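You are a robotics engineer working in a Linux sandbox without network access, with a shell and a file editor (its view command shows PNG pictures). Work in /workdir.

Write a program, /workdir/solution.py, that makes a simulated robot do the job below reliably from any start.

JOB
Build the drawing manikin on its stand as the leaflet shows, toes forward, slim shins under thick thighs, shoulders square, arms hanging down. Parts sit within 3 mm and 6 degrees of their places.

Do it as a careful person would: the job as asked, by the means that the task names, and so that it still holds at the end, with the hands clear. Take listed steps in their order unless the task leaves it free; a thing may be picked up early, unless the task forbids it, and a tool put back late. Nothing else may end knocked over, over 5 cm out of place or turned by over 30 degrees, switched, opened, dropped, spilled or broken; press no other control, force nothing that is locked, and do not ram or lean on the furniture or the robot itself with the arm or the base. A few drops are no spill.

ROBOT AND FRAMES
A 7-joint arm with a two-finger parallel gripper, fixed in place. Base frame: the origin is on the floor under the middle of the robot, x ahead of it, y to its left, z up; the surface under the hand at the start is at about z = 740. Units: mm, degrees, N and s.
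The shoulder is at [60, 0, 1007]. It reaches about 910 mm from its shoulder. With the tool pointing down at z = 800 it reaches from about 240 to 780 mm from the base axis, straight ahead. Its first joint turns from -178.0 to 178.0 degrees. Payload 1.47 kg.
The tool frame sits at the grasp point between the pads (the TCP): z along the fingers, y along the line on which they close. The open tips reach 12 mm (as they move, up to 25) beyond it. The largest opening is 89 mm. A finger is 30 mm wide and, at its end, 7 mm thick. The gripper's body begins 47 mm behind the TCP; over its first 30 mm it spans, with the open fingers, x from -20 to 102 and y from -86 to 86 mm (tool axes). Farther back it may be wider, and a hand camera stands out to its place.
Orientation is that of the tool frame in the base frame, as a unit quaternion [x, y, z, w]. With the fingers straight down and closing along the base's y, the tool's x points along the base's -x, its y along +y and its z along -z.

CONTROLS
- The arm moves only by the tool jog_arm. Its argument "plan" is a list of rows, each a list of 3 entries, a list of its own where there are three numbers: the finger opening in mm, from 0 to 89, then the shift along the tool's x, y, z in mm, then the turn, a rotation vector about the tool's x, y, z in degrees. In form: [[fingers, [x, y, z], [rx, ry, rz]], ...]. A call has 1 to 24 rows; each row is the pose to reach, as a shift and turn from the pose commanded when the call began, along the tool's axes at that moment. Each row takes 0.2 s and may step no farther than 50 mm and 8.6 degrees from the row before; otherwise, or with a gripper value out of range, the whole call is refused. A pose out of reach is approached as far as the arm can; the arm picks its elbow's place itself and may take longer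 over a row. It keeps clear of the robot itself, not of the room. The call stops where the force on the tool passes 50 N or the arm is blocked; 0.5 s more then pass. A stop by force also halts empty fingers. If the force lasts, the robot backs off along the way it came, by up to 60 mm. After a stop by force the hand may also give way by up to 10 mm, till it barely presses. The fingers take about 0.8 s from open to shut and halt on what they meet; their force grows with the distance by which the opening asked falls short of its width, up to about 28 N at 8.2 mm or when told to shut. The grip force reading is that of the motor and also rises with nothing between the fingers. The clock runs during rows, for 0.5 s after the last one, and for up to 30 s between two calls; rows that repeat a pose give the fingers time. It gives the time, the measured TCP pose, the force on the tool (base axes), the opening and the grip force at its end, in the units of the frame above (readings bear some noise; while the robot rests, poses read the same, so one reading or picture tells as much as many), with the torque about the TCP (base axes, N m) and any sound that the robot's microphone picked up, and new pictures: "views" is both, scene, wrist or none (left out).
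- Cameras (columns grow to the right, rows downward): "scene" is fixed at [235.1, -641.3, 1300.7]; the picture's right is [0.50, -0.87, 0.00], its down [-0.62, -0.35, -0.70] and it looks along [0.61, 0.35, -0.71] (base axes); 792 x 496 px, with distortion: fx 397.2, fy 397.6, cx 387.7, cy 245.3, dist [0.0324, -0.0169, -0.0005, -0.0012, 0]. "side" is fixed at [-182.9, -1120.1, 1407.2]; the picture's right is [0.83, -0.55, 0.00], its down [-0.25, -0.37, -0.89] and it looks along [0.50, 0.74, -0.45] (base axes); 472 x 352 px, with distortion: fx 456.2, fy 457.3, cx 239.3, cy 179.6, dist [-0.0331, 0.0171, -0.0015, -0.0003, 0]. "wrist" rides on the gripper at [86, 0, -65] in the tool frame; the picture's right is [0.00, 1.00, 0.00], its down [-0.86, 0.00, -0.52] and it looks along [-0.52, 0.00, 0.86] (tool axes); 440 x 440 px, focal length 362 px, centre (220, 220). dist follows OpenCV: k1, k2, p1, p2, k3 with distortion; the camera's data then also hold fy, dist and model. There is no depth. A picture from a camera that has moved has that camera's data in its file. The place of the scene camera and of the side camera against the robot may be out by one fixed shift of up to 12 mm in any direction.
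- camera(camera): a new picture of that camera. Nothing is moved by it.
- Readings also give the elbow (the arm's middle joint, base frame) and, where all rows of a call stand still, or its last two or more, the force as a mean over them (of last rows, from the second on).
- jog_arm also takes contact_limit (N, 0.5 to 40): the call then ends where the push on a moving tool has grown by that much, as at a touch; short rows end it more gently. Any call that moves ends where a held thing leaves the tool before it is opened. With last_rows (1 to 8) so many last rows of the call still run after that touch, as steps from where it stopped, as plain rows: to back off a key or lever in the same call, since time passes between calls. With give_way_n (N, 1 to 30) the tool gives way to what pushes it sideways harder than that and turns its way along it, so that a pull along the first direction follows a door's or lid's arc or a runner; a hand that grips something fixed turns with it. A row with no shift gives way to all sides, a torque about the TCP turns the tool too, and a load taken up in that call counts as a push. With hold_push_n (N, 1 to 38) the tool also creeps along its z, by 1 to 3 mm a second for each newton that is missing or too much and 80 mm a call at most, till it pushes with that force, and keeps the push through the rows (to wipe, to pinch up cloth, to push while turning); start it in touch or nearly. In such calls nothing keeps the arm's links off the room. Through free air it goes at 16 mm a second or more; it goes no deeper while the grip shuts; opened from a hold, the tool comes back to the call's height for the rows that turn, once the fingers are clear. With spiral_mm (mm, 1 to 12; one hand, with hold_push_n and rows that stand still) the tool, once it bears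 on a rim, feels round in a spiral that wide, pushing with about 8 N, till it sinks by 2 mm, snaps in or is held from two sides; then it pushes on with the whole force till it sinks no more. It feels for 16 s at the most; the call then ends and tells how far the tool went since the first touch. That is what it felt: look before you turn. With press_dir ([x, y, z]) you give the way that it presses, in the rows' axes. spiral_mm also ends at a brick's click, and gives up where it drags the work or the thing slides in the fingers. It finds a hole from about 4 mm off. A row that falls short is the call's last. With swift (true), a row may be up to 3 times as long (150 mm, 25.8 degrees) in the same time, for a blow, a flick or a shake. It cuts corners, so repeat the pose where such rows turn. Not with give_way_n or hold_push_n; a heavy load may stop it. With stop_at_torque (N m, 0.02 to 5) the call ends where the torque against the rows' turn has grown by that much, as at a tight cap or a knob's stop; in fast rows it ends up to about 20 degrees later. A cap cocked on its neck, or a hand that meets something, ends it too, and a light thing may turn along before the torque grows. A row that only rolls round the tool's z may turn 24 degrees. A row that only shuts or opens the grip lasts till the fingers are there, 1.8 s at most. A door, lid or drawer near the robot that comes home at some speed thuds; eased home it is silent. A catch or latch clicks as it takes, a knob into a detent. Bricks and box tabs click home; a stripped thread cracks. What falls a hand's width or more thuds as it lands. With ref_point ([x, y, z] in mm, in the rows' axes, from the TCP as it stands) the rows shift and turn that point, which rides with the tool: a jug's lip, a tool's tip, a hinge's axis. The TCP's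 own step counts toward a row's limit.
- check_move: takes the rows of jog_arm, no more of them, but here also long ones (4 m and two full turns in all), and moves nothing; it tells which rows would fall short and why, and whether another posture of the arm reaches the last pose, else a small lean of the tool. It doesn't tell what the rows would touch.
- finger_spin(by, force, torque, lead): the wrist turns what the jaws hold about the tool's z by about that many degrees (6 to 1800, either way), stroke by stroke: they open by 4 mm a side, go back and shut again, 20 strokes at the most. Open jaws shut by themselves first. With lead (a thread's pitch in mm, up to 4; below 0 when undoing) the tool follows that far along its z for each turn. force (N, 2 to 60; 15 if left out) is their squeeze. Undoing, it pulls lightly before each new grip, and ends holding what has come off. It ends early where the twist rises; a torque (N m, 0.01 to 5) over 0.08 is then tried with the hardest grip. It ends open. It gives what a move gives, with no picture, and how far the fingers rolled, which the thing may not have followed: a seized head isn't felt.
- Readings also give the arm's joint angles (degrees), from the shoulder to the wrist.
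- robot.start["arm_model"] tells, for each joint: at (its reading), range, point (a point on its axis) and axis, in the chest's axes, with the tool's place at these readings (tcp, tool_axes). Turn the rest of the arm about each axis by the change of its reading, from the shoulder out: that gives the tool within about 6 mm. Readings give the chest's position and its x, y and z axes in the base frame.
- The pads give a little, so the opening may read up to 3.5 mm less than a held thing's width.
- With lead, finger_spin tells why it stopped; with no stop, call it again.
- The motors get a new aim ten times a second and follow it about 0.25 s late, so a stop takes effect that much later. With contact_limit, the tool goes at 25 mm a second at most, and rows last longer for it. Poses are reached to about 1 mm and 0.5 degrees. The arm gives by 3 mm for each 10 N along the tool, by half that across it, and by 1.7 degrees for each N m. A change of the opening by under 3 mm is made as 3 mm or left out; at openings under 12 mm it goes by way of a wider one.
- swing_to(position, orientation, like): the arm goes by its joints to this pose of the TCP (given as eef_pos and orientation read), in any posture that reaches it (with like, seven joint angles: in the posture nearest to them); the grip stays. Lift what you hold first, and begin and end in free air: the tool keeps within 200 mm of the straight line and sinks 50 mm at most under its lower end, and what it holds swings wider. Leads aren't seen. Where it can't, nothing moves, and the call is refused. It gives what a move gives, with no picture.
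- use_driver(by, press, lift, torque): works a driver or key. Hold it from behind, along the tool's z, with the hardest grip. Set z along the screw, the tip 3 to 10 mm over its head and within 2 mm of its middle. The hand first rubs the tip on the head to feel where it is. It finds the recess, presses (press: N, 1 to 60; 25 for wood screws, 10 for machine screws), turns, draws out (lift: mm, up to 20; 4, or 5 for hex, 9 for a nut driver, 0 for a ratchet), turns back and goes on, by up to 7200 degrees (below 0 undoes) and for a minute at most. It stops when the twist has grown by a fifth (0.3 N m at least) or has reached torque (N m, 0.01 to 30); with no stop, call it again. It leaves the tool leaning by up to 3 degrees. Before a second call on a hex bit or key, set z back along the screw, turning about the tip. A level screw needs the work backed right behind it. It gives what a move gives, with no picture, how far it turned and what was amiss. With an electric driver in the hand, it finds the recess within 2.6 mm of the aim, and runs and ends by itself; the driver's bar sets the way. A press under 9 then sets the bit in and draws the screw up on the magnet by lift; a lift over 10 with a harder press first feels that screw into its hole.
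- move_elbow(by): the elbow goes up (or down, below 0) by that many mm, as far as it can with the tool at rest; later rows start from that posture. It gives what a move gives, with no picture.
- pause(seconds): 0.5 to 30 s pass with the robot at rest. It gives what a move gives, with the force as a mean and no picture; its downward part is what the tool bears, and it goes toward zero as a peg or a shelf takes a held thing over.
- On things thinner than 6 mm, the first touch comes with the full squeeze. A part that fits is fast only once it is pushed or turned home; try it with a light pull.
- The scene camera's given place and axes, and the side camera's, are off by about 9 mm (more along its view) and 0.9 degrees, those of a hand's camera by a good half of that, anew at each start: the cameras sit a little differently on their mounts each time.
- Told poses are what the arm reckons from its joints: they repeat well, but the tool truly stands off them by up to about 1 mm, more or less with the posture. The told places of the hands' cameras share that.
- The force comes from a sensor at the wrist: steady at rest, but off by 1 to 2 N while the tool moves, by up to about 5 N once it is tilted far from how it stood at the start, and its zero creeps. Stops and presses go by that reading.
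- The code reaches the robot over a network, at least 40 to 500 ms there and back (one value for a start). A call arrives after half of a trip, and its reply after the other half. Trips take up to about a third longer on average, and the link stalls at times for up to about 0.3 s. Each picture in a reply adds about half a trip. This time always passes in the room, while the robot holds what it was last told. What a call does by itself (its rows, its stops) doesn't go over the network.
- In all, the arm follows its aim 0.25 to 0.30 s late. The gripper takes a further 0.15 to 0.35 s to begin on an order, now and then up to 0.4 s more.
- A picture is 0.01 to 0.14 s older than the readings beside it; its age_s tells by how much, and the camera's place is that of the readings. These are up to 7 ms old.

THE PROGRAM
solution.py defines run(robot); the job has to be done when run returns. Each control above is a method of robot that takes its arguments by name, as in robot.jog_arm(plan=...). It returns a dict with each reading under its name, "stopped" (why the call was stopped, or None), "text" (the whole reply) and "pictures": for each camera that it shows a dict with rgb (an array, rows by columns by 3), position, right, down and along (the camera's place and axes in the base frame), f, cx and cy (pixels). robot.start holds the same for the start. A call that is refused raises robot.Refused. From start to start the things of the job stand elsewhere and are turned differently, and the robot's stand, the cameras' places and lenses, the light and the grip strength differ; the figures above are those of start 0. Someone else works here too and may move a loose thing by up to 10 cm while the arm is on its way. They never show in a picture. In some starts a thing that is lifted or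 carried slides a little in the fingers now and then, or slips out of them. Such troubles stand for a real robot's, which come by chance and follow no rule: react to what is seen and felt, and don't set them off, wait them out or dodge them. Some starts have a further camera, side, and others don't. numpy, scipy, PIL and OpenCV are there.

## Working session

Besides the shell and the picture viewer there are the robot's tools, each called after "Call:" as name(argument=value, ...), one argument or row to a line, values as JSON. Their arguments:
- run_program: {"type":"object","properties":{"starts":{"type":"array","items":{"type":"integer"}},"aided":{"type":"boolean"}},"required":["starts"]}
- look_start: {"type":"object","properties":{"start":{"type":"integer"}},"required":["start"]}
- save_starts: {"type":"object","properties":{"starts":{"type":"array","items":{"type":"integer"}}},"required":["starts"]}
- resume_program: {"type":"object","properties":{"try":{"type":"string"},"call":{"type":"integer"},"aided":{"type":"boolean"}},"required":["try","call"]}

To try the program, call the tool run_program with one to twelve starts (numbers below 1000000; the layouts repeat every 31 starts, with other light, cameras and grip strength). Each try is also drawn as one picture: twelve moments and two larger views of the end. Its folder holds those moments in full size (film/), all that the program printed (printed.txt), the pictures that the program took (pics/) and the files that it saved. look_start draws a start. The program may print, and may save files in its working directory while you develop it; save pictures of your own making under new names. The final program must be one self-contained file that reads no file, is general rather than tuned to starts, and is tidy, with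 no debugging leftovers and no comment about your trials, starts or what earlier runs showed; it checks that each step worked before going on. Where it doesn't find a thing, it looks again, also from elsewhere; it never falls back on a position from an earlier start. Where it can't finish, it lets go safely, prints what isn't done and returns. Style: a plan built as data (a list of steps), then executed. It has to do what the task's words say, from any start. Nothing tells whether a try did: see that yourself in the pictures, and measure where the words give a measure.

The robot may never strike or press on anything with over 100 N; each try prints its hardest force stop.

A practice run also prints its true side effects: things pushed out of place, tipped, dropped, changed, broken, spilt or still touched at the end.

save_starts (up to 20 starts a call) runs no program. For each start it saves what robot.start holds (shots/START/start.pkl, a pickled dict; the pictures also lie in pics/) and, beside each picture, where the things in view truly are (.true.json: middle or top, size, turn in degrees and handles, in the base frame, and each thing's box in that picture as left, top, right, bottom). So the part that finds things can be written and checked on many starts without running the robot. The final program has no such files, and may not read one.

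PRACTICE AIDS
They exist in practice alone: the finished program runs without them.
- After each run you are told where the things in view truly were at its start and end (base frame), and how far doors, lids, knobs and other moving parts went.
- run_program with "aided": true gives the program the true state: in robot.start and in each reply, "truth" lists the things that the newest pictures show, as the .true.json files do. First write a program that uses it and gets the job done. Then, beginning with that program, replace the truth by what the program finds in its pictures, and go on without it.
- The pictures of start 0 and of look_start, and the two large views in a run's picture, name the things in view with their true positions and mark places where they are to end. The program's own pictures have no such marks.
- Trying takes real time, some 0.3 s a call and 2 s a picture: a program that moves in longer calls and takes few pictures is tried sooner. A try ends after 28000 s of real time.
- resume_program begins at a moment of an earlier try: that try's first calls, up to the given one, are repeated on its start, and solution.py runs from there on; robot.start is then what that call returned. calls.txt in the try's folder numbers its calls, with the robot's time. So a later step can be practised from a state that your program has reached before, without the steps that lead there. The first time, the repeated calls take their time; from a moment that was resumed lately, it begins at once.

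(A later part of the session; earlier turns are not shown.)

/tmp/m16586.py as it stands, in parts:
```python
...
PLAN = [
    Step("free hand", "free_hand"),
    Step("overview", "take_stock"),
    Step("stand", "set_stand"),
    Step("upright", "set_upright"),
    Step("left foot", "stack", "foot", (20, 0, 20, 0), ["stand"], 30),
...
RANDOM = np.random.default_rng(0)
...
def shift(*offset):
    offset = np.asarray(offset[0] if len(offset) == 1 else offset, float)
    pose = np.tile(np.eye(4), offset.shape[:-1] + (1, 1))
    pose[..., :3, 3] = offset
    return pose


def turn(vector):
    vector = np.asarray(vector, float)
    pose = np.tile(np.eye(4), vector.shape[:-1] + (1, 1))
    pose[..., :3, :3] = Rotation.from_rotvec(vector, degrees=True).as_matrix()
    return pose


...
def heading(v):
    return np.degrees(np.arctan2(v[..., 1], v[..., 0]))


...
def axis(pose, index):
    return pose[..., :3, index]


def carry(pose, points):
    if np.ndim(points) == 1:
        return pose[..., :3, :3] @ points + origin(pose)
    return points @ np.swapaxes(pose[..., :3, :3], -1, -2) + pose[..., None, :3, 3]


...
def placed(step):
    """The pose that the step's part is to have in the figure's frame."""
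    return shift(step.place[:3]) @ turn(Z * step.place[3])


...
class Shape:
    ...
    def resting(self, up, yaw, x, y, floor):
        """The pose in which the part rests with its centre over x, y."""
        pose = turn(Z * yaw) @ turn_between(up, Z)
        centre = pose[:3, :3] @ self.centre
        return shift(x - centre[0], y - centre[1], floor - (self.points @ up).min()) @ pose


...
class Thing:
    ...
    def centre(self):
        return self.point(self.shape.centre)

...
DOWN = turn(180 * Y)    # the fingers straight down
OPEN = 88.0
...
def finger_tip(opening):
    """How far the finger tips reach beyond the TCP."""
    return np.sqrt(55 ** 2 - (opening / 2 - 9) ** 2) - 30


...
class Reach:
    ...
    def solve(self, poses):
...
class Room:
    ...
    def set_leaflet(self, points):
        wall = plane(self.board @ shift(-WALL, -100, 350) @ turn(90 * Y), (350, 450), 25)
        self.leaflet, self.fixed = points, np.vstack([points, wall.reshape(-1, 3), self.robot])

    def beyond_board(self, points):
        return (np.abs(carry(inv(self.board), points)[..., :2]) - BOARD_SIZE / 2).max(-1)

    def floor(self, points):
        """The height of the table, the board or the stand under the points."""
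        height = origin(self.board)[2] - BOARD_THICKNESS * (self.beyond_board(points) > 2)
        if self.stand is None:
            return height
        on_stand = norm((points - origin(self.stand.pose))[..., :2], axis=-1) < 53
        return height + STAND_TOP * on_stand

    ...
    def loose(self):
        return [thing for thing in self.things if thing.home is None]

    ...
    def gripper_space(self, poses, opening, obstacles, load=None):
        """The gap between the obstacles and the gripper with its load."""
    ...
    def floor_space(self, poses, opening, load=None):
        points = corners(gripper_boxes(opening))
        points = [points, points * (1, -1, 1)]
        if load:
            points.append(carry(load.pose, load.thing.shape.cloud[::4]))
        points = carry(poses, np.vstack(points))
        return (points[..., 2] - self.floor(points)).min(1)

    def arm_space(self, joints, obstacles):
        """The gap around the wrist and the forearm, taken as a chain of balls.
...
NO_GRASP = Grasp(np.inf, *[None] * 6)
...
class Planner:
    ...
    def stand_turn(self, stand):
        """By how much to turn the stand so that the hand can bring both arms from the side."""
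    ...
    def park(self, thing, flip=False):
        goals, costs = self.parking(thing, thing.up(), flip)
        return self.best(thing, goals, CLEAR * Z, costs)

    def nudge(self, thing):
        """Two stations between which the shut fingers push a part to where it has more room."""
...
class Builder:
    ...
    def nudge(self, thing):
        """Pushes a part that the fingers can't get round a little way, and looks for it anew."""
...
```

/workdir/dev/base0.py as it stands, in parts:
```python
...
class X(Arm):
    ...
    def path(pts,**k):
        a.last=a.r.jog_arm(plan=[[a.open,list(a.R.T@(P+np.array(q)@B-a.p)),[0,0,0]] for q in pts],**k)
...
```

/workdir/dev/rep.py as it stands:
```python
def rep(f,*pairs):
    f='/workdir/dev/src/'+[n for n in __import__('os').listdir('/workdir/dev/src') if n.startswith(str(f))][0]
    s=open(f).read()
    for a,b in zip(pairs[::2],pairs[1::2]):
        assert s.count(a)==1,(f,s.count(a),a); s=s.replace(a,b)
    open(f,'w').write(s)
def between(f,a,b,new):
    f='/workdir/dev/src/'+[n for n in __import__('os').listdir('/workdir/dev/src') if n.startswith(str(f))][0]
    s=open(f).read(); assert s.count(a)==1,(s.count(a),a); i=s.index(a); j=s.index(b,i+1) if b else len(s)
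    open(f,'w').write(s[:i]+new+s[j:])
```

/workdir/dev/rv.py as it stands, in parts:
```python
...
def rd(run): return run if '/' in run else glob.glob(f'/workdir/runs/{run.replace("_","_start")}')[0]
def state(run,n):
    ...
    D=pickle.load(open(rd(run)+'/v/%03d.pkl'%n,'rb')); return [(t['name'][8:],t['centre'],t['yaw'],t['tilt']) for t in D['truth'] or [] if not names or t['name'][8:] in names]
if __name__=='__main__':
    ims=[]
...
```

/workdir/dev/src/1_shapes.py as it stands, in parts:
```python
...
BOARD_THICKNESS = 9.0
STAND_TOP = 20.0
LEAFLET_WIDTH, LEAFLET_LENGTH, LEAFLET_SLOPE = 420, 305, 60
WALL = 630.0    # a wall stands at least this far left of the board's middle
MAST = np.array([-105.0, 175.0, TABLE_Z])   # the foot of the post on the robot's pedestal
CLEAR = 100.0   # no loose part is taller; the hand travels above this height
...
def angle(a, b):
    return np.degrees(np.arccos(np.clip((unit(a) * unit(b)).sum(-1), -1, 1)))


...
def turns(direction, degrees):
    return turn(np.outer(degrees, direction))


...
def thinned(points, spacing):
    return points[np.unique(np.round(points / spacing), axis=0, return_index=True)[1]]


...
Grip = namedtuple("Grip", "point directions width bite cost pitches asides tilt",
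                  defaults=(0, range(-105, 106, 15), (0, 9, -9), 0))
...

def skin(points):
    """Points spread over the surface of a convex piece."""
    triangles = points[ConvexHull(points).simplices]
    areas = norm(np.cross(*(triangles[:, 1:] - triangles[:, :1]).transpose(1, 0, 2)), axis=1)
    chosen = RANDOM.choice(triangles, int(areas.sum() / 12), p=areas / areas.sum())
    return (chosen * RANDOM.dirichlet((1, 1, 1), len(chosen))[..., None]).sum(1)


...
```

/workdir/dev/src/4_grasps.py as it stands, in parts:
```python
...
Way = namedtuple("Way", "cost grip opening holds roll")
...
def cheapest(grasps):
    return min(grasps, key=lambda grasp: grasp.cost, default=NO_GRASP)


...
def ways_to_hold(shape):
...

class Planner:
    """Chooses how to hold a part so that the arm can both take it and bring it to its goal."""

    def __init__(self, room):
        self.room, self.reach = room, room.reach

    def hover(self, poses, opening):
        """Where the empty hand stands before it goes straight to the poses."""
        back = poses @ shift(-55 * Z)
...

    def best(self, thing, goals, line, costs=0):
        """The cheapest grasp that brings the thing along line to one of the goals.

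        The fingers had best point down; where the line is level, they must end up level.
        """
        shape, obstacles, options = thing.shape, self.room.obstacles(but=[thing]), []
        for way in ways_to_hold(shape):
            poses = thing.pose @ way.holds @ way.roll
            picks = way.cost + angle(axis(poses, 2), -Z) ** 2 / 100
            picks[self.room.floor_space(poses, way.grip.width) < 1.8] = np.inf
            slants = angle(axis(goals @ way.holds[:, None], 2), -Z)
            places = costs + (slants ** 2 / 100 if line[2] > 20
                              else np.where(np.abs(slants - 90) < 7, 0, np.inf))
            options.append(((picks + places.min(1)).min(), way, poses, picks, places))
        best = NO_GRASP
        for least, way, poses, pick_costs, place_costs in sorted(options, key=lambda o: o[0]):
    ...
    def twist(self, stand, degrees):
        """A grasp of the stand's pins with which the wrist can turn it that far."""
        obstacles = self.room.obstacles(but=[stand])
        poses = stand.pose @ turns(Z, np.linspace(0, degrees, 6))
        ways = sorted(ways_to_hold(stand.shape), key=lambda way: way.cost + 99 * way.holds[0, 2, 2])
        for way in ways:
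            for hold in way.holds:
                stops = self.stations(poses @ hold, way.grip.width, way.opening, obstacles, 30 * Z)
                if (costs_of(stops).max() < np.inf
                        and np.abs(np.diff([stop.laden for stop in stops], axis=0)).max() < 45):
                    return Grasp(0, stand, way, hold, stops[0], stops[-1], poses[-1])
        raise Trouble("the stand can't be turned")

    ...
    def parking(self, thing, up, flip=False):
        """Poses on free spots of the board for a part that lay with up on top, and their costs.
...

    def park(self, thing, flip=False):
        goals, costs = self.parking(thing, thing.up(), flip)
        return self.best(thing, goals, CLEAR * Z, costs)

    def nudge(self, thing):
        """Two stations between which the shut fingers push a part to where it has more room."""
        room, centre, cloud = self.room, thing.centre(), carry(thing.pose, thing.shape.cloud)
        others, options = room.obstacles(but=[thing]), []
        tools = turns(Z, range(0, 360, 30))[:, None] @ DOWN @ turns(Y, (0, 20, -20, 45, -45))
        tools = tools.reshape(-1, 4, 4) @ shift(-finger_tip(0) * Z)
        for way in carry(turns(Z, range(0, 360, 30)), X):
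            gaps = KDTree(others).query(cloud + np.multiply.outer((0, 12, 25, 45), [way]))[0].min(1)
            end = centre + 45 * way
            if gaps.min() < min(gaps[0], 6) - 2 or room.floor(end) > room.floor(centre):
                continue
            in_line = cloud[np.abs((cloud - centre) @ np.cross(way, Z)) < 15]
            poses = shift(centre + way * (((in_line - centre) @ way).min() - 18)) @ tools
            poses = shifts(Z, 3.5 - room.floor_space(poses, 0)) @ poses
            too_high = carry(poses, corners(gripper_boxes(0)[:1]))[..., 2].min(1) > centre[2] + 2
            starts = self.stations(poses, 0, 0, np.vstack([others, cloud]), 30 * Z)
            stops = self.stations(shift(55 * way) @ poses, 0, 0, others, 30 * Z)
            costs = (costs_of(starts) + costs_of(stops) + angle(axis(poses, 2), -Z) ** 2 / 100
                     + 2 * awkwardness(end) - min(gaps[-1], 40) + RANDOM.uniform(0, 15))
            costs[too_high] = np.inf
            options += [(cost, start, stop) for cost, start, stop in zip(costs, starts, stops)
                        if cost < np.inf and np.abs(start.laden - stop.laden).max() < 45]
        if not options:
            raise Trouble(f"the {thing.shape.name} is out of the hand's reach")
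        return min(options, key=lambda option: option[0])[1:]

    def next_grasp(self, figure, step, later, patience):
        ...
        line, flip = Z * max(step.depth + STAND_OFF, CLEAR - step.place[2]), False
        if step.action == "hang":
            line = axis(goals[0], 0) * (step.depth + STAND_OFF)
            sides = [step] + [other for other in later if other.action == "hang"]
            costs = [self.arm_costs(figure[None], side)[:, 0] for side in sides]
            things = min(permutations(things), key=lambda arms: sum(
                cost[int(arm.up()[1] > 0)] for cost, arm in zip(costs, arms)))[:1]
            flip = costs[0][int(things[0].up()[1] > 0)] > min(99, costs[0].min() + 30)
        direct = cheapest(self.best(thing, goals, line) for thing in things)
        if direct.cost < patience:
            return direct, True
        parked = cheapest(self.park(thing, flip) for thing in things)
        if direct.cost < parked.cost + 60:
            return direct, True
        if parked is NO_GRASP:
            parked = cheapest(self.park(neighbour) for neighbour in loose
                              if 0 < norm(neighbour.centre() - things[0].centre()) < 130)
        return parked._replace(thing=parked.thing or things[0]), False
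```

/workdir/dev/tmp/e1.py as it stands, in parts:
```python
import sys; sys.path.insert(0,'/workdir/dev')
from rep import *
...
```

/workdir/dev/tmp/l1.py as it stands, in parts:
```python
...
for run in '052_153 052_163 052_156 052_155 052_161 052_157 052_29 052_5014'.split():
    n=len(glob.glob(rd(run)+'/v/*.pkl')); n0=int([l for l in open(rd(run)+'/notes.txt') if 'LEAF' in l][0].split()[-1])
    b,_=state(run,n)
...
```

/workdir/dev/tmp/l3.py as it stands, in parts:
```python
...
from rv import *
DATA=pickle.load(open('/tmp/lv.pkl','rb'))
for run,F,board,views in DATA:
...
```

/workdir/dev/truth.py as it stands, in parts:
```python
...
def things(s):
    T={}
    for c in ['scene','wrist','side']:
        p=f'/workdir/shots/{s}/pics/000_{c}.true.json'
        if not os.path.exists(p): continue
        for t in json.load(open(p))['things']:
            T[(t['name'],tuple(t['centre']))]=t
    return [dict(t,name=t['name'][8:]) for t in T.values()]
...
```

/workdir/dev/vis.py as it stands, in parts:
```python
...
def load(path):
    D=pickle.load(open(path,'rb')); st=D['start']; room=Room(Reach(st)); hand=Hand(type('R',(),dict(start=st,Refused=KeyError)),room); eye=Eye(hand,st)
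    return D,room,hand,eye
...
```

View /tmp/a.png

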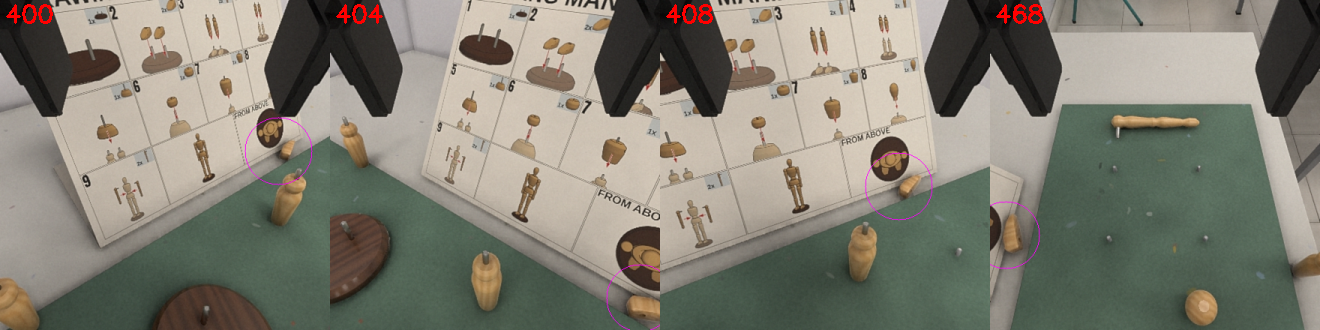

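```bash
cd /workdir/dev; cat > tmp/gut.py <<'E'
import sys; sys.path.insert(0,'/workdir/dev')
from rv import *
vis.note=lambda *a:None
DATA=pickle.load(open('/tmp/lv.pkl','rb'))
def leaflet_points(foot):
    grid = product(range(-245, 246, 5), [*range(0, 60, 4), *range(305, 60, -15)], [0])
    return carry(foot @ turn(X*60), np.array(list(grid)))
def cases(names,count,seed=1):
    rng=np.random.default_rng(seed)
    for name in names:
        for k in range(count):
            run,F,board,views=DATA[[0,1,2,3,4,5,7][k%7]]; F=F@shift(0,-2.5,0)
            b,_=state(run,len(glob.glob(rd(run)+'/v/*.pkl'))); r=b.room; r.set_leaflet(leaflet_points(F)); st=r.stand
            st.pose=st.pose@turn(Z*b.planner.stand_turn(st))
            steps=[p for p in PLAN if p.part]; idx=rng.choice([i for i,p in enumerate(steps) if p.part==name])
            for p in steps[:idx]:
                t=[t for t in r.loose() if t.shape.name==p.part][0]; t.home=placed(p); t.pose=st.pose@t.home; b.scout.parts[p.name]=t
            t=[t for t in r.loose() if t.shape.name==name][0]; sh=t.shape
            for _ in range(3000):
                up=sh.rests[rng.integers(len(sh.rests))]
                if name=='foot' and up[1]<-.9: continue
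                if name in('shin','thigh','head','chest') and up[2]>.9: continue
                pose=sh.resting(up,rng.uniform(0,360),rng.uniform(-190,190),-60,0)
                if name in('shin','thigh','head','arm') and abs(axis(pose,2)[1])>.25: continue
                P=carry(pose,sh.cloud); pose=shift(0,(P[:,2]*np.tan(np.radians(30))-P[:,1]).min()-rng.uniform(0,3),0)@pose
                t.pose=F@pose; P=carry(t.pose,sh.cloud)
                if (P[:,2]-r.floor(P)).min()>-.5 and r.beyond_board(P[P[:,2]<749]).min()>0: break
            else: continue
            if sh.round and t.up()[2]<.995: t.pose=t.pose@turn(Z*(heading(t.up())+90))
            yield run,b,t,F,steps[idx]
if __name__=='__main__':
    for run,b,t,F,step in cases(sys.argv[1].split(','),int(sys.argv[2])):
        t0=time.time(); out=[]; r=b.room
        gut=r.beyond_board(carry(F,carry(inv(F),t.centre())*(1,0,0)))
        for back in (0,30):
            r.set_leaflet(leaflet_points(F@shift(0,back,0))); g=b.planner.park(t)
            out.append('none' if g is NO_GRASP else '%d/%s'%(g.cost,[x is g.way.grip for x in t.shape.grips].index(True)))
        print(run,step.name,'up',np.round(t.up(),1),'r %d gutter %d'%(norm(t.centre()[:2]),gut),out,'%.0fs'%(time.time()-t0),flush=True)
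E
(timeout 560 python tmp/gut.py foot,head,arm 14 > /tmp/g1.txt 2>&1 &  timeout 560 python tmp/gut.py "shin,thigh,waist ball,hips,chest" 7 > /tmp/g2.txt 2>&1; wait); cat /tmp/g1.txt /tmp/g2.txt
```

```text
052_153 left foot up [-1. -0. -0.] r 782 gutter 95 ['none', 'none'] 2s
052_163 left foot up [-1. -0. -0.] r 671 gutter 27 ['233/3', '187/3'] 4s
052_156 left foot up [0. 0. 1.] r 831 gutter 52 ['131/2', '132/2'] 3s
052_155 right foot up [ 0.   0.4 -0.9] r 731 gutter 93 ['none', '1218/2'] 7s
052_161 left foot up [0. 0. 1.] r 766 gutter 86 ['142/2', '137/2'] 4s
052_157 right foot up [-1. -0. -0.] r 731 gutter 57 ['none', 'none'] 1s
052_5014 left foot up [-1. -0. -0.] r 741 gutter 31 ['none', '207/3'] 2s
052_153 right foot up [-1. -0. -0.] r 791 gutter 95 ['none', '169/3'] 2s
052_163 left foot up [ 1. -0. -0.] r 670 gutter 28 ['227/3', '194/3'] 3s
052_156 left foot up [ 1. -0. -0.] r 801 gutter 62 ['none', '200/3'] 2s
052_155 right foot up [ 0.   0.4 -0.9] r 639 gutter 62 ['1258/2', '1260/2'] 3s
052_161 right foot up [-1. -0. -0.] r 731 gutter 72 ['none', '161/3'] 4s
052_157 right foot up [ 0.   0.4 -0.9] r 679 gutter 44 ['1317/2', '1197/2'] 7s
052_5014 left foot up [ 1. -0. -0.] r 732 gutter 28 ['none', '214/3'] 3s
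052_153 head up [-0.  -1.   0.2] r 782 gutter 88 ['none', '236/0'] 13s
052_163 head up [-0.  -1.   0.2] r 670 gutter 28 ['none', 'none'] 6s
052_156 head up [-0.  -1.   0.2] r 828 gutter 54 ['none', 'none'] 13s
052_155 head up [-0.  -1.   0.2] r 629 gutter 39 ['391/1', '69/0'] 6s
052_161 head up [-0.  -1.   0.2] r 730 gutter 69 ['none', '77/0'] 5s
052_157 head up [-0.  -1.   0.2] r 716 gutter 53 ['383/2', '66/0'] 5s
052_5014 head up [-0.  -1.   0.2] r 733 gutter 30 ['none', 'none'] 3s
052_153 head up [-0.  -1.   0.2] r 764 gutter 74 ['none', '68/0'] 3s
052_163 head up [-0.  -1.   0.2] r 677 gutter 27 ['none', '119/0'] 3s
052_156 head up [-0.  -1.   0.2] r 795 gutter 67 ['none', '77/0'] 3s
052_155 head up [-0.  -1.   0.2] r 654 gutter 62 ['none', '80/0'] 5s
052_161 head up [-0.  -1.   0.2] r 770 gutter 84 ['none', '109/0'] 4s
052_157 head up [-0.  -1.   0.2] r 724 gutter 54 ['none', '69/0'] 4s
052_5014 head up [-0.  -1.   0.2] r 735 gutter 31 ['none', 'none'] 4s
052_153 right arm up [-0.1 -1.   0. ] r 748 gutter 49 ['104/7', '97/7'] 3s
052_163 left arm up [-0.1 -1.   0. ] r 671 gutter 28 ['none', '207/5'] 7s
052_156 left arm up [0.1 1.  0. ] r 805 gutter 58 ['155/5', '151/5'] 6s
052_155 left arm up [-0.1 -1.   0. ] r 690 gutter 80 ['none', '242/7'] 7s
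052_161 left arm up [-0.1 -1.   0. ] r 679 gutter 49 ['193/6', '195/6'] 8s
052_157 left arm up [0.1 1.  0. ] r 705 gutter 55 ['38/0', '38/0'] 2s
052_5014 left arm up [0.1 1.  0. ] r 746 gutter 33 ['none', '205/7'] 4s
052_153 right arm up [0.1 1.  0. ] r 779 gutter 84 ['none', '112/7'] 6s
052_163 left arm up [-0.1 -1.   0. ] r 685 gutter 27 ['none', '99/7'] 2s
052_156 right arm up [0.1 1.  0. ] r 803 gutter 62 ['none', 'none'] 6s
052_155 right arm up [0.1 1.  0. ] r 613 gutter 51 ['238/7', '204/7'] 2s
052_161 left arm up [-0.1 -1.   0. ] r 773 gutter 86 ['none', '154/5'] 3s
052_157 left arm up [-0.1 -1.   0. ] r 687 gutter 46 ['182/7', '64/1'] 2s
052_5014 right arm up [-0.1 -1.   0. ] r 741 gutter 32 ['348/6', '236/6'] 4s
052_153 left shin up [-0.  -1.   0.1] r 759 gutter 53 ['478/1', '174/0'] 4s
052_163 right shin up [-0.  -1.   0.1] r 672 gutter 28 ['517/2', '142/0'] 4s
052_156 left shin up [-0.  -1.   0.1] r 848 gutter 52 ['466/2', '443/2'] 6s
052_155 right shin up [-0.  -1.   0.1] r 684 gutter 74 ['496/2', '172/0'] 5s
052_161 left shin up [-0.  -1.   0.1] r 769 gutter 84 ['491/1', '156/0'] 3s
052_157 right shin up [-0.  -1.   0.1] r 705 gutter 49 ['478/1', '112/0'] 3s
052_5014 right shin up [-0.  -1.   0.1] r 729 gutter 25 ['534/1', '489/1'] 3s
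052_153 right thigh up [-0.  -1.   0.1] r 779 gutter 87 ['none', '120/0'] 5s
052_163 left thigh up [-0.  -1.   0.1] r 677 gutter 27 ['none', '480/2'] 2s
052_156 left thigh up [-0.  -1.   0.1] r 855 gutter 50 ['441/2', '433/2'] 9s
052_155 right thigh up [-0.  -1.   0.1] r 666 gutter 68 ['465/1', '149/0'] 8s
052_161 left thigh up [-0.  -1.   0.1] r 688 gutter 43 ['none', '142/0'] 6s
052_157 left thigh up [-0.  -1.   0.1] r 762 gutter 61 ['466/1', '425/1'] 8s
052_5014 left thigh up [-0.  -1.   0.1] r 744 gutter 33 ['526/1', '153/0'] 3s
052_153 waist ball up [0. 0. 1.] r 755 gutter 56 ['61/0', '27/0'] 3s
052_163 waist ball up [-0. -1.  0.] r 676 gutter 27 ['493/1', '326/0'] 7s
052_156 waist ball up [0. 0. 1.] r 795 gutter 65 ['97/0', '38/0'] 3s
052_155 waist ball up [0. 0. 1.] r 632 gutter 50 ['43/0', '19/0'] 3s
052_161 waist ball up [0. 0. 1.] r 678 gutter 31 ['none', '50/0'] 4s
052_157 waist ball up [0. 0. 1.] r 708 gutter 52 ['40/0', '17/0'] 2s
052_5014 waist ball up [-0. -1.  0.] r 729 gutter 26 ['364/0', '341/0'] 11s
052_153 hips up [-0.1  1.  -0.1] r 760 gutter 94 ['433/2', '435/2'] 9s
052_156 hips up [-0.1  1.  -0.1] r 786 gutter 62 ['520/4', '515/4'] 6s
052_155 hips up [0. 0. 1.] r 669 gutter 72 ['157/2', '72/0'] 2s
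052_161 hips up [0. 0. 1.] r 686 gutter 49 ['179/1', '54/0'] 3s
052_157 hips up [0. 0. 1.] r 762 gutter 63 ['50/1', '42/0'] 2s
052_153 chest up [0.1 1.  0.2] r 741 gutter 67 ['104/1', '98/1'] 2s
052_156 chest up [0.1 1.  0.2] r 780 gutter 69 ['388/2', '373/2'] 6s
052_155 chest up [0.1 1.  0.2] r 644 gutter 66 ['133/1', '122/1'] 2s
052_161 chest up [0.1 1.  0.2] r 719 gutter 70 ['377/3', '232/1'] 7s
052_157 chest up [0.1 1.  0.2] r 699 gutter 52 ['383/3', '125/1'] 2s
```

```bash
cd /workdir/dev; cp -r src src_053; cp src_049/1_shapes.py src_049/4_grasps.py src/; cat > tmp/e1.py <<'E'
import sys; sys.path.insert(0,'/workdir/dev')
from rep import *
rep(1,
'''STAND_TOP = 20.0
''','''STAND_TOP = 20.0
LEAFLET_WIDTH, LEAFLET_LENGTH, LEAFLET_SLOPE = 420, 305, 60
''',
'''def skin(points):
    """Points spread over the surface of a convex piece."""''','''def skin(points, area=12):
    """Points spread over the surface of a convex piece, one to about this area."""''',
'''int(areas.sum() / 12)''','''int(areas.sum() / area)''')
rep(4,
'''class Planner:''','''def pinches(local):
    """Where the pads get a fair hold on a surface, given in the tool's axes.

    Yields a cost, the point between the touches, the width, and the x and z of the tips.
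    The hold is fair where it does not matter if the pads are a little off, and the two
    touches are about opposite.
    """
    local = local[local[:, 2].argsort()]
    for aside, bite in product((0, 7, -7, 13, -13, 19, -19), np.arange(-9, 9, 1.5)):
        sure, likely = (above[np.abs(above[:, 0] - aside) < 15 + slack] for slack in (-1.5, 1)
                        for above in [local[:np.searchsorted(local[:, 2], bite + slack)]])
        if len(sure) > 20:
            low, high = likely[:, 1].min(), likely[:, 1].max()
            left, right = sure[sure[:, 1] < low + 1.1], sure[sure[:, 1] > high - 1.1]
            if len(left) and len(right) and 10 < high - low < OPEN - 4:
                left, right = left.mean(0), right.mean(0)
                skew = angle(right - left, Y)
                if skew < 20:
                    point = (left + right) / 2
                    cost = 2 * skew + 2 * norm(point) + 60 / (bite - max(left[2], right[2]))
                    yield cost, point, high - low, aside, bite


class Planner:''',
'''    def best(self, thing, goals, line, costs=0):''','''    def best(self, thing, ways, goals, line, costs=0):''',
'''        for way in ways_to_hold(shape):
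            poses = thing.pose''','''        for way in ways:
            poses = thing.pose''',
'''    def park(self, thing, flip=False):
        goals, costs = self.parking(thing, thing.up(), flip)
        return self.best(thing, goals, CLEAR * Z, costs)
''','''    def park(self, thing, flip=False, ways=None):
        goals, costs = self.parking(thing, thing.up(), flip)
        ways = ways_to_hold(thing.shape) if ways is None else ways
        return self.best(thing, ways, goals, CLEAR * Z, costs)

    def makeshift_ways(self, thing):
        """Ways to hold a part that lies where none of its grips fits."""
        room, shape, ways = self.room, thing.shape, []
        surface = np.vstack([shape.points] + [skin(points, 1) for points, _ in shape.pieces])
        surface, obstacles = carry(thing.pose, thinned(surface, 1.2)), room.obstacles()
        obstacles = obstacles[norm(obstacles - thing.centre(), axis=1) < 250]
        start = shift(thing.centre()) @ turn(Z * heading(axis(thing.pose, 0))) @ DOWN
        for yaw, roll, pitch in product(range(0, 180, 10), (0, 6, -6, 14, -14, 24, -24),
                                        range(-45, 46, 15)):
            frame = start @ turn(Z * yaw) @ turn(X * roll) @ turn(Y * pitch)
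            for cost, point, width, aside, bite in pinches(carry(inv(frame), surface)):
                poses = frame @ shift(aside, point[1], bite - finger_tip(width)) @ turns(Z, (0, 180))
                if room.floor_space(poses, width).max() < 1.8:
                    continue
                grip = Grip(carry(inv(thing.pose) @ frame, point), None, width, bite)
                for opening in (width + 4.5, min(width + 10, OPEN)):
                    gap = room.gripper_space(poses, opening, obstacles).max()
                    if gap > 1:
                        ways.append(Way(cost + 90 / gap, grip, opening, inv(thing.pose) @ poses, np.eye(4)))
        return sorted(ways, key=lambda way: way.cost)[:300]
''',
'''cheapest(self.best(thing, goals, line) for thing in things)''','''cheapest(self.best(thing, ways_to_hold(thing.shape), goals, line)
                          for thing in things)''')
E
python tmp/e1.py; cat > tmp/gut2.py <<'E'
from gut import *
for run,b,t,F,step in cases(sys.argv[1].split(','),int(sys.argv[2])):
    r=b.room; gut=r.beyond_board(carry(F,carry(inv(F),t.centre())*(1,0,0)))
    g=b.planner.park(t)
    if g is not NO_GRASP: print(run,step.name,'plain %d'%g.cost,flush=True); continue
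    t0=time.time(); W=b.planner.makeshift_ways(t); t1=time.time(); g=b.planner.park(t,ways=W)
    print(run,step.name,'up',np.round(t.up(),1),'r %d gutter %d'%(norm(t.centre()[:2]),gut),len(W),'none' if g is NO_GRASP else (round(g.cost),round(g.way.cost),round(g.way.grip.width,1),round(g.way.opening,1),g.way.grip.bite,np.round(g.way.grip.point),np.round(axis(g.pick.pose,2),1),np.round(axis(g.hold,1),2)),'%.0fs %.0fs'%(t1-t0,time.time()-t1),flush=True)
E
cd tmp; (timeout 400 python gut2.py foot 14 > /tmp/g1.txt 2>&1 &  timeout 400 python gut2.py "thigh,head" 7 > /tmp/g2.txt 2>&1; wait); cat /tmp/g1.txt /tmp/g2.txt | sed 's/np.float64//g;s/array//g'
```

```text
052_153 left foot up [-1. -0. -0.] r 782 gutter 95 300 (169, 88, (18.0), (28.0), (-4.5), ([-7., -7.,  8.]), ([ 0.2,  0.3, -0.9]), ([ 0.24, -0.13,  0.96])) 17s 6s
052_163 left foot plain 230
052_156 left foot plain 132
052_155 right foot up [ 0.   0.4 -0.9] r 731 gutter 93 300 (217, 52, (19.5), (29.5), (-4.5), ([0., 3., 5.]), ([ 0.2,  0.5, -0.9]), ([-1.,  0.,  0.])) 10s 6s
052_161 left foot plain 141
052_157 right foot up [-1. -0. -0.] r 731 gutter 57 300 (140, 58, (16.8), (26.8), (-4.5), ([-8., -9.,  8.]), ([-0.1,  0. , -1. ]), ([-0.1 ,  0.14, -0.98])) 17s 16s
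052_5014 left foot up [-1. -0. -0.] r 741 gutter 31 300 (272, 99, (15.1), (25.1), (-4.5), ([ -8., -12.,   6.]), ([ 0.3, -0.1, -0.9]), ([ 0.23,  0.32, -0.92])) 12s 22s
052_153 right foot up [-1. -0. -0.] r 791 gutter 95 117 (163, 85, (17.9), (22.4), (-4.5), ([-7., -5.,  8.]), ([-0.1,  0.5, -0.8]), ([ 0.24, -0.13,  0.96])) 17s 2s
052_163 left foot plain 226
052_156 left foot up [ 1. -0. -0.] r 801 gutter 62 300 (207, 72, (16.1), (26.1), (-4.5), ([  7., -11.,   7.]), ([ 0.3, -0.1, -1. ]), ([-0.  , -0.15,  0.99])) 16s 15s
052_155 right foot plain 1258
052_161 right foot up [-1. -0. -0.] r 731 gutter 72 300 (128, 70, (18.0), (28.0), (-3.0), ([-6.,  3.,  8.]), ([ 0.2,  0. , -1. ]), ([-0.23, -0.04, -0.97])) 16s 5s
052_157 right foot plain 1312
052_5014 left foot up [ 1. -0. -0.] r 732 gutter 28 300 (272, 105, (15.4), (19.9), (-4.5), ([  8., -12.,   6.]), ([-0.1,  0.3, -0.9]), ([-0.23,  0.32, -0.92])) 16s 20s
052_153 left thigh up [-0.  -1.   0.1] r 789 gutter 95 300 (388, 70, (26.3), (36.3), (-4.5), ([-2., -5., 35.]), ([-0.1,  0.8, -0.6]), ([ 0.9 , -0.39,  0.19])) 19s 5s
052_163 left thigh up [-0.  -1.   0.1] r 669 gutter 28 97 (254, 98, (27.9), (32.4), (-6.0), ([ 2., -5., 47.]), ([-0.1,  0.3, -0.9]), ([0.96, 0.26, 0.15])) 14s 3s
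052_156 right thigh up [-0.  -1.   0.1] r 802 gutter 62 300 (280, 73, (28.0), (38.0), (-3.0), ([ 2., -4., 49.]), ([ 0.2,  0.3, -0.9]), ([ 0.91,  0.41, -0.04])) 22s 12s
052_155 right thigh plain 168
052_161 right thigh up [-0.  -1.   0.1] r 737 gutter 71 300 (197, 60, (27.0), (37.0), (-3.0), ([-2., -4., 42.]), ([ 0.6, -0.1, -0.8]), ([ 0.91, -0.41,  0.04])) 20s 6s
052_157 left thigh up [-0.  -1.   0.1] r 690 gutter 46 300 (135, 59, (27.1), (37.1), (-6.0), ([ 2., -5., 46.]), ([-0.4,  0.6, -0.6]), ([-0.91, -0.41,  0.04])) 20s 4s
052_5014 left thigh up [-0.  -1.   0.1] r 733 gutter 30 277 (214, 85, (28.6), (38.6), (-9.0), ([-2., -4., 50.]), ([ 0.5, -0.4, -0.8]), ([-0.86,  0.43,  0.27])) 20s 1s
052_153 head up [-0.  -1.   0.2] r 767 gutter 76 300 (266, 58, (54.4), (64.4), (1.5), ([-1., -3., 26.]), ([-0.1,  0.2, -1. ]), ([ 0.33, -0.02,  0.94])) 46s 13s
052_163 head up [-0.  -1.   0.2] r 668 gutter 28 300 (156, 95, (31.3), (35.8), (-7.5), ([-2., -6., 37.]), ([ 0.7, -0.2, -0.7]), ([-0.96,  0.19, -0.22])) 37s 6s
052_156 head up [-0.  -1.   0.2] r 812 gutter 59 300 (269, 58, (54.6), (64.6), (-1.5), ([ 3., -4., 26.]), ([ 0.3,  0. , -1. ]), ([-0.17, -0.13, -0.98])) 60s 9s
052_155 head up [-0.  -1.   0.2] r 631 gutter 42 300 (131, 69, (31.5), (41.5), (-6.0), ([-2., -5., 36.]), ([ 0.4, -0.5, -0.8]), ([ 0.86, -0.47, -0.21])) 30s 3s
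```

```bash
cd /workdir/dev; grep -H "nudge\|out of the hand" ../runs/0[345]*/notes.txt | cut -c9-130 | head -40; cat > tmp/e1.py <<'E'
import sys; sys.path.insert(0,'/workdir/dev')
from rep import *
between(4,'def pinches(local):','class Planner:','''def pinches(surface):
    """Where the pads get a fair hold on a surface that is given in the tool's axes.

    A hold is fair where the two touches are about opposite, and it matters little if the
    pads are a little off. Yields its cost, its middle, its width and the place of the tips.
    """
    surface = surface[surface[:, 2].argsort()]
    for aside in (0, 7, -7, 13, -13, 19, -19):
        inner, outer = (surface[np.abs(surface[:, 0] - aside) < half] for half in (13.5, 16))
        for bite in np.arange(-9, 9, 1.5):
            sure = inner[:np.searchsorted(inner[:, 2], bite - 1.5)]
            if len(sure) < 20:
                continue
            across = outer[:np.searchsorted(outer[:, 2], bite + 1), 1]
            low, high = across.min(), across.max()
            left, right = sure[sure[:, 1] < low + 1.1], sure[sure[:, 1] > high - 1.1]
            if len(left) and len(right) and 10 < high - low < OPEN - 4.5:
                left, right = left.mean(0), right.mean(0)
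                middle, skew = (left + right) / 2, angle(right - left, Y)
                doubt = 20 * (high - low - np.ptp(sure[:, 1])) + 60 / (bite - middle[2])
                if skew < 20:
                    tips = np.array([aside, (low + high) / 2, bite])
                    yield 2 * skew + 2 * norm(middle) + doubt, middle, high - low, tips


''')
between(4,'    def makeshift_ways(self, thing):','    def nudge(self, thing):','''    def makeshift_ways(self, thing):
        """Some ways to pinch a part that lies where none of its grips fits."""
        room, shape, obstacles = self.room, thing.shape, self.room.obstacles()
        surface = np.vstack([shape.points] + [skin(points, 1) for points, _ in shape.pieces])
        surface = carry(thing.pose, thinned(surface, 1.2))
        start = shift(thing.centre()) @ turn(Z * heading(axis(thing.pose, 0))) @ DOWN
        frames = (start @ turns(Z, range(0, 360, 10))[:, None, None]
                  @ turns(X, (0, 6, -6, 14, -14, 24, -24))[:, None] @ turns(Y, range(-45, 46, 15)))
        joints = self.reach.solve(frames.reshape(-1, 4, 4) @ shift(-25 * Z))
        reached = np.isfinite(joints[:, 0])
        frames = frames.reshape(-1, 4, 4)[reached][room.arm_space(joints[reached], obstacles) > 8]
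        options = []
        for frame in frames:
            for cost, middle, width, tips in pinches(carry(inv(frame), surface)):
                grip = Grip(carry(inv(thing.pose) @ frame, middle), (), width, tips[2] - middle[2])
                poses = frame[None] @ shift(tips - finger_tip(width) * Z)
                options.append((cost + RANDOM.uniform(0, 10), grip, poses))
        ways, obstacles = [], obstacles[norm(obstacles - thing.centre(), axis=1) < 200]
        for cost, grip, poses in sorted(options, key=lambda option: option[0]):
            if len(ways) < 150 and room.floor_space(poses, grip.width)[0] > 1.8:
                for opening in (grip.width + 4.5, min(grip.width + 10, OPEN)):
                    gap = room.gripper_space(poses, opening, obstacles)[0]
                    if gap <= 1:
                        break
                    ways.append(Way(cost + 90 / gap, grip, opening, inv(thing.pose) @ poses, np.eye(4)))
        return ways

''')
rep(4,'''        return parked._replace(thing=parked.thing or things[0]), False''','''        if parked is NO_GRASP:
            parked = self.park(things[0], flip, self.makeshift_ways(things[0]))
        return parked._replace(thing=parked.thing or things[0]), False''')
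E
python tmp/e1.py; cd tmp; (timeout 450 python gut2.py foot,arm 14 > /tmp/g1.txt 2>&1 &  timeout 450 python gut2.py "thigh,head,shin,waist ball,hips,chest" 7 > /tmp/g2.txt 2>&1; wait); cat /tmp/g1.txt /tmp/g2.txt | sed 's/np.float64//g;s/array//g' | grep -v plain
```

```text
031_start13/notes.txt:1263 110 TROUBLE the foot is out of the hand's reach
031_start13/notes.txt:1345 124 TROUBLE the foot is out of the hand's reach
031_start13/notes.txt:1452 138 TROUBLE the foot is out of the hand's reach
037_start13/notes.txt:1617 106 TROUBLE the waist ball is out of the hand's reach
037_start13/notes.txt:1763 120 TROUBLE the waist ball is out of the hand's reach
037_start13/notes.txt:1901 134 TROUBLE the waist ball is out of the hand's reach
037_start13/notes.txt:2029 148 TROUBLE the waist ball is out of the hand's reach
038_start13/notes.txt:1033   0 nudge waist ball [477.68 506.67 780.26 166.3   -0.    68.88] [525.31 534.17 780.26 166.3   
054_start163/notes.txt:1021  67 nudge foot [ 691.83  212.07  780.26 -128.75  -74.33  -53.33] [ 664.33  259.71  780.26 -128
054_start163/notes.txt:1191  85 TROUBLE the foot is out of the hand's reach
054_start163/notes.txt:1342 103 TROUBLE the foot is out of the hand's reach
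054_start163/notes.txt:1482 121 TROUBLE the foot is out of the hand's reach
054_start163/notes.txt:1638 139 TROUBLE the foot is out of the hand's reach
052_153 left foot up [-1. -0. -0.] r 782 gutter 95 56 (196, 115, (18.0), (28.0), (2.064964351896016), ([-7., -7.,  8.]), ([ 0.2,  0.3, -0.9]), ([ 0.24, -0.13,  0.96])) 5s 2s
052_155 right foot up [ 0.   0.4 -0.9] r 731 gutter 93 151 (216, 63, (19.5), (29.5), (4.955624798942633), ([0., 3., 6.]), ([ 0.2,  0.5, -0.9]), ([-1.,  0.,  0.])) 5s 3s
052_157 right foot up [-1. -0. -0.] r 731 gutter 57 150 (171, 81, (16.9), (26.9), (3.9828493949979844), ([-7., -9.,  8.]), ([-0.1,  0. , -1. ]), ([-0.1 ,  0.14, -0.98])) 6s 6s
052_5014 left foot up [-1. -0. -0.] r 741 gutter 31 150 (407, 68, (46.8), (56.8), (2.775983519977406), ([ -6., -12.,   1.]), ([ 0., -0., -1.]), ([-0.04,  1.  , -0.03])) 4s 8s
052_153 right foot up [-1. -0. -0.] r 791 gutter 95 134 (182, 101, (18.0), (22.5), (2.6224824803639937), ([-7., -5.,  8.]), ([-0.1,  0.5, -0.8]), ([-0.24,  0.13, -0.96])) 3s 2s
052_156 left foot up [ 1. -0. -0.] r 801 gutter 62 150 (236, 94, (17.1), (21.6), (4.033484832548737), ([ 6., -6.,  8.]), ([ 0.3, -0.1, -1. ]), ([-0.  , -0.15,  0.99])) 3s 8s
052_161 right foot up [-1. -0. -0.] r 731 gutter 72 151 (145, 75, (46.9), (56.9), (3.475806687814689), ([ -4., -12.,   6.]), ([ 0.3,  0. , -1. ]), ([-0.04,  1.  , -0.03])) 4s 4s
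052_5014 left foot up [ 1. -0. -0.] r 732 gutter 28 151 (320, 113, (17.3), (21.8), (2.2002497575368603), ([ 6., -3.,  8.]), ([ 0. ,  0.3, -0.9]), ([-0.25, -0.02, -0.97])) 6s 9s
052_163 left arm up [-0.1 -1.   0. ] r 703 gutter 26 48 (199, 117, (14.4), (18.9), (2.0845895737879148), ([-1., -3., 77.]), ([ 0.5, -0.2, -0.8]), ([ 0.94, -0.34,  0.01])) 6s 3s
052_156 right arm up [-0.1 -1.   0. ] r 850 gutter 49 28 (164, 108, (16.1), (26.1), (2.4130286156312817), ([ 1., -3., 91.]), ([ 0.2,  0.4, -0.9]), ([ 0.95,  0.32, -0.01])) 1s 2s
052_155 right arm up [0.1 1.  0. ] r 654 gutter 60 116 (291, 116, (14.5), (19.0), (1.625353942694062), ([-1.,  3., 76.]), ([ 0.4, -0.4, -0.8]), ([0.95, 0.32, 0.01])) 6s 3s
052_161 right arm up [-0.1 -1.   0. ] r 716 gutter 61 150 (224, 98, (14.7), (19.2), (2.5015586871050326), ([-1., -2., 83.]), ([ 0.5,  0.1, -0.9]), ([ 0.87, -0.49,  0.01])) 2s 4s
052_157 left arm up [0.1 1.  0. ] r 752 gutter 59 115 (183, 123, (14.4), (18.9), (1.5888545612974951), ([-1.,  3., 73.]), ([ 0.5,  0.1, -0.9]), ([0.95, 0.32, 0.01])) 3s 2s
052_5014 right arm up [-0.1 -1.   0. ] r 745 gutter 33 150 (245, 80, (14.7), (24.7), (2.682861005882933), ([ 0., -3., 83.]), ([ 0. ,  0.3, -0.9]), ([ 0.99,  0.15, -0.  ])) 1s 1s
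052_153 right arm up [0.1 1.  0. ] r 793 gutter 98 26 (188, 103, (14.6), (24.6), (2.7676431042597947), ([-1.,  3., 72.]), ([-0.4,  0.7, -0.6]), ([ 0.94,  0.32, -0.15])) 0s 1s
052_163 left arm up [-0.1 -1.   0. ] r 671 gutter 28 11 (266, 128, (15.3), (19.8), (2.8078657708328123), ([-2., -3., 90.]), ([ 0.7, -0.3, -0.6]), ([-0.87,  0.49, -0.01])) 2s 1s
052_155 left arm up [-0.1 -1.   0. ] r 690 gutter 80 82 (256, 81, (15.0), (25.0), (3.0081008403051674), ([-1., -2., 85.]), ([ 0.2, -0.5, -0.8]), ([-0.94,  0.34, -0.01])) 1s 1s
052_5014 left arm up [0.1 1.  0. ] r 746 gutter 33 70 (265, 98, (14.6), (19.1), (2.561198361379102), ([-0.,  2., 83.]), ([-0.1,  0.3, -0.9]), ([-0.99, -0.15, -0.  ])) 1s 1s
052_153 left thigh up [-0.  -1.   0.1] r 789 gutter 95 147 (415, 87, (25.9), (30.4), (3.2225016438192107), ([-1., -3., 32.]), ([-0.1,  0.7, -0.7]), ([ 0.97, -0.24,  0.02])) 5s 9s
052_163 left thigh up [-0.  -1.   0.1] r 669 gutter 28 107 (286, 126, (28.0), (32.5), (2.0337992646591374), ([ 2., -5., 47.]), ([-0.1,  0.3, -0.9]), ([0.96, 0.26, 0.15])) 10s 5s
052_156 right thigh up [-0.  -1.   0.1] r 802 gutter 62 150 (330, 56, (78.1), 88.0, (3.0141593795256236), ([ 5., -6., 39.]), ([ 0.2,  0.2, -1. ]), ([ 0.  ,  0.01, -1.  ])) 3s 7s
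052_161 right thigh up [-0.  -1.   0.1] r 737 gutter 71 151 (225, 86, (27.0), (31.5), (3.077231786178416), ([-1., -3., 39.]), ([ 0.6, -0.1, -0.8]), ([ 0.91, -0.41,  0.04])) 3s 3s
052_157 left thigh up [-0.  -1.   0.1] r 690 gutter 46 150 (162, 76, (26.9), (36.9), (3.7436145909496776), ([ 1., -3., 40.]), ([-0.2,  0.6, -0.8]), ([ 0.91,  0.41, -0.04])) 6s 1s
052_5014 left thigh up [-0.  -1.   0.1] r 733 gutter 30 151 (238, 99, (28.9), (38.9), (2.4618301979937876), ([-2., -3., 50.]), ([ 0.5, -0.4, -0.8]), ([-0.86,  0.43,  0.27])) 5s 1s
052_153 head up [-0.  -1.   0.2] r 767 gutter 76 150 (275, 64, (54.4), (64.4), (3.888560113923412), ([-1., -2., 26.]), ([-0.1,  0.2, -1. ]), ([ 0.33, -0.02,  0.94])) 3s 6s
052_163 head up [-0.  -1.   0.2] r 668 gutter 28 34 (174, 95, (32.1), (36.6), (2.842094057577441), ([-1., -4., 35.]), ([ 0.7, -0.2, -0.7]), ([-0.96,  0.19, -0.22])) 5s 0s
052_156 head up [-0.  -1.   0.2] r 812 gutter 59 151 (282, 63, (54.6), (64.6), (3.558573189945264), ([ 2., -3., 26.]), ([ 0.3,  0. , -1. ]), ([-0.17, -0.13, -0.98])) 2s 7s
052_155 head up [-0.  -1.   0.2] r 631 gutter 42 150 (162, 75, (32.0), (36.5), (4.250328569656866), ([-2., -3., 32.]), ([ 0.4, -0.5, -0.8]), ([-0.86,  0.47,  0.21])) 14s 5s
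052_161 head up [-0.  -1.   0.2] r 704 gutter 54 151 (318, 101, (32.1), (36.6), (3.1404464635437694), ([ 2., -3., 38.]), ([ 0.5, -0.1, -0.9]), ([-0.9 , -0.36,  0.25])) 4s 10s
052_5014 head up [-0.  -1.   0.2] r 730 gutter 29 39 (164, 88, (32.5), (42.5), (2.8825598704938944), ([-1., -3., 39.]), ([ 0.4, -0.4, -0.8]), ([-0.79,  0.5 ,  0.35])) 2s 1s
052_153 right shin up [-0.  -1.   0.1] r 759 gutter 44 150 (169, 96, (19.8), (24.3), (3.524232522085465), ([ 2., -4., 30.]), ([-0.3,  0.7, -0.6]), ([-0.91, -0.41,  0.03])) 6s 3s
052_163 right shin up [-0.  -1.   0.1] r 670 gutter 28 71 (220, 110, (19.9), (29.9), (2.0897535771876363), ([-2., -4., 30.]), ([ 0.5, -0.3, -0.8]), ([ 0.9 , -0.42, -0.13])) 12s 2s
052_156 right shin up [-0.  -1.   0.1] r 804 gutter 64 150 (195, 119, (21.2), (25.7), (2.256081290248341), ([ 2., -4., 38.]), ([-0.1,  0.6, -0.8]), ([0.9 , 0.42, 0.13])) 4s 3s
052_155 right shin up [-0.  -1.   0.1] r 664 gutter 66 128 (265, 111, (19.7), (24.2), (3.121385339718055), ([ 2., -3., 30.]), ([ 0. ,  0.8, -0.6]), ([-0.91, -0.41,  0.03])) 9s 5s
052_161 left shin up [-0.  -1.   0.1] r 682 gutter 37 150 (213, 85, (21.9), (26.4), (3.271304643773334), ([ 1., -3., 45.]), ([-0.1,  0.7, -0.7]), ([-0.97, -0.24,  0.02])) 9s 2s
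052_157 right shin up [-0.  -1.   0.1] r 690 gutter 45 151 (168, 90, (21.7), (31.7), (2.5427184191232186), ([-2., -4., 44.]), ([ 0.6,  0. , -0.8]), ([ 0.91, -0.41,  0.03])) 6s 3s
052_5014 right shin up [-0.  -1.   0.1] r 729 gutter 25 56 (282, 132, (21.9), (26.4), (1.8081203926287408), ([ 1., -4., 47.]), ([-0.4,  0.5, -0.8]), ([-0.86, -0.43, -0.28])) 6s 3s
052_163 waist ball up [-0. -1.  0.] r 674 gutter 27 151 (372, 50, (20.2), (30.2), (4.9898391186485025), ([-3., -7., 10.]), ([ 0.2,  0.1, -1. ]), ([0.  , 0.02, 1.  ])) 6s 10s
052_161 waist ball up [0. 0. 1.] r 677 gutter 35 93 (103, 68, (31.4), (35.9), (3.392206904126696), ([ 0.,  2., 13.]), ([-0.1,  0. , -1. ]), ([ 0.98, -0.17,  0.1 ])) 7s 0s
052_5014 waist ball up [0. 0. 1.] r 744 gutter 33 132 (77, 53, (31.0), (41.0), (2.703057992099005), ([ 0., -0., 14.]), ([ 0.,  0., -1.]), ([0., 1., 0.])) 5s 1s
052_153 chest up [0.1 1.  0.2] r 780 gutter 98 150 (312, 57, (77.2), (87.2), (7.131500663552666), ([ 3.,  5., 38.]), ([ 0.5, -0.1, -0.9]), ([-0.01, -0.26,  0.97])) 1s 6s
052_155 chest up [0.1 1.  0.2] r 716 gutter 91 150 (300, 42, (73.9), (83.9), (6.083672789780705), ([ 3.,  0., 29.]), ([-0.1,  0.1, -1. ]), ([ 0.64, -0.06,  0.76])) 5s 7s
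052_157 chest up [0.1 1.  0.2] r 783 gutter 65 150 (271, 46, (62.8), (72.8), (6.012369453140483), ([ 0.,  1., 36.]), ([ 0.1, -0. , -1. ]), ([ 0.99, -0.16, -0.03])) 5s 6s
```

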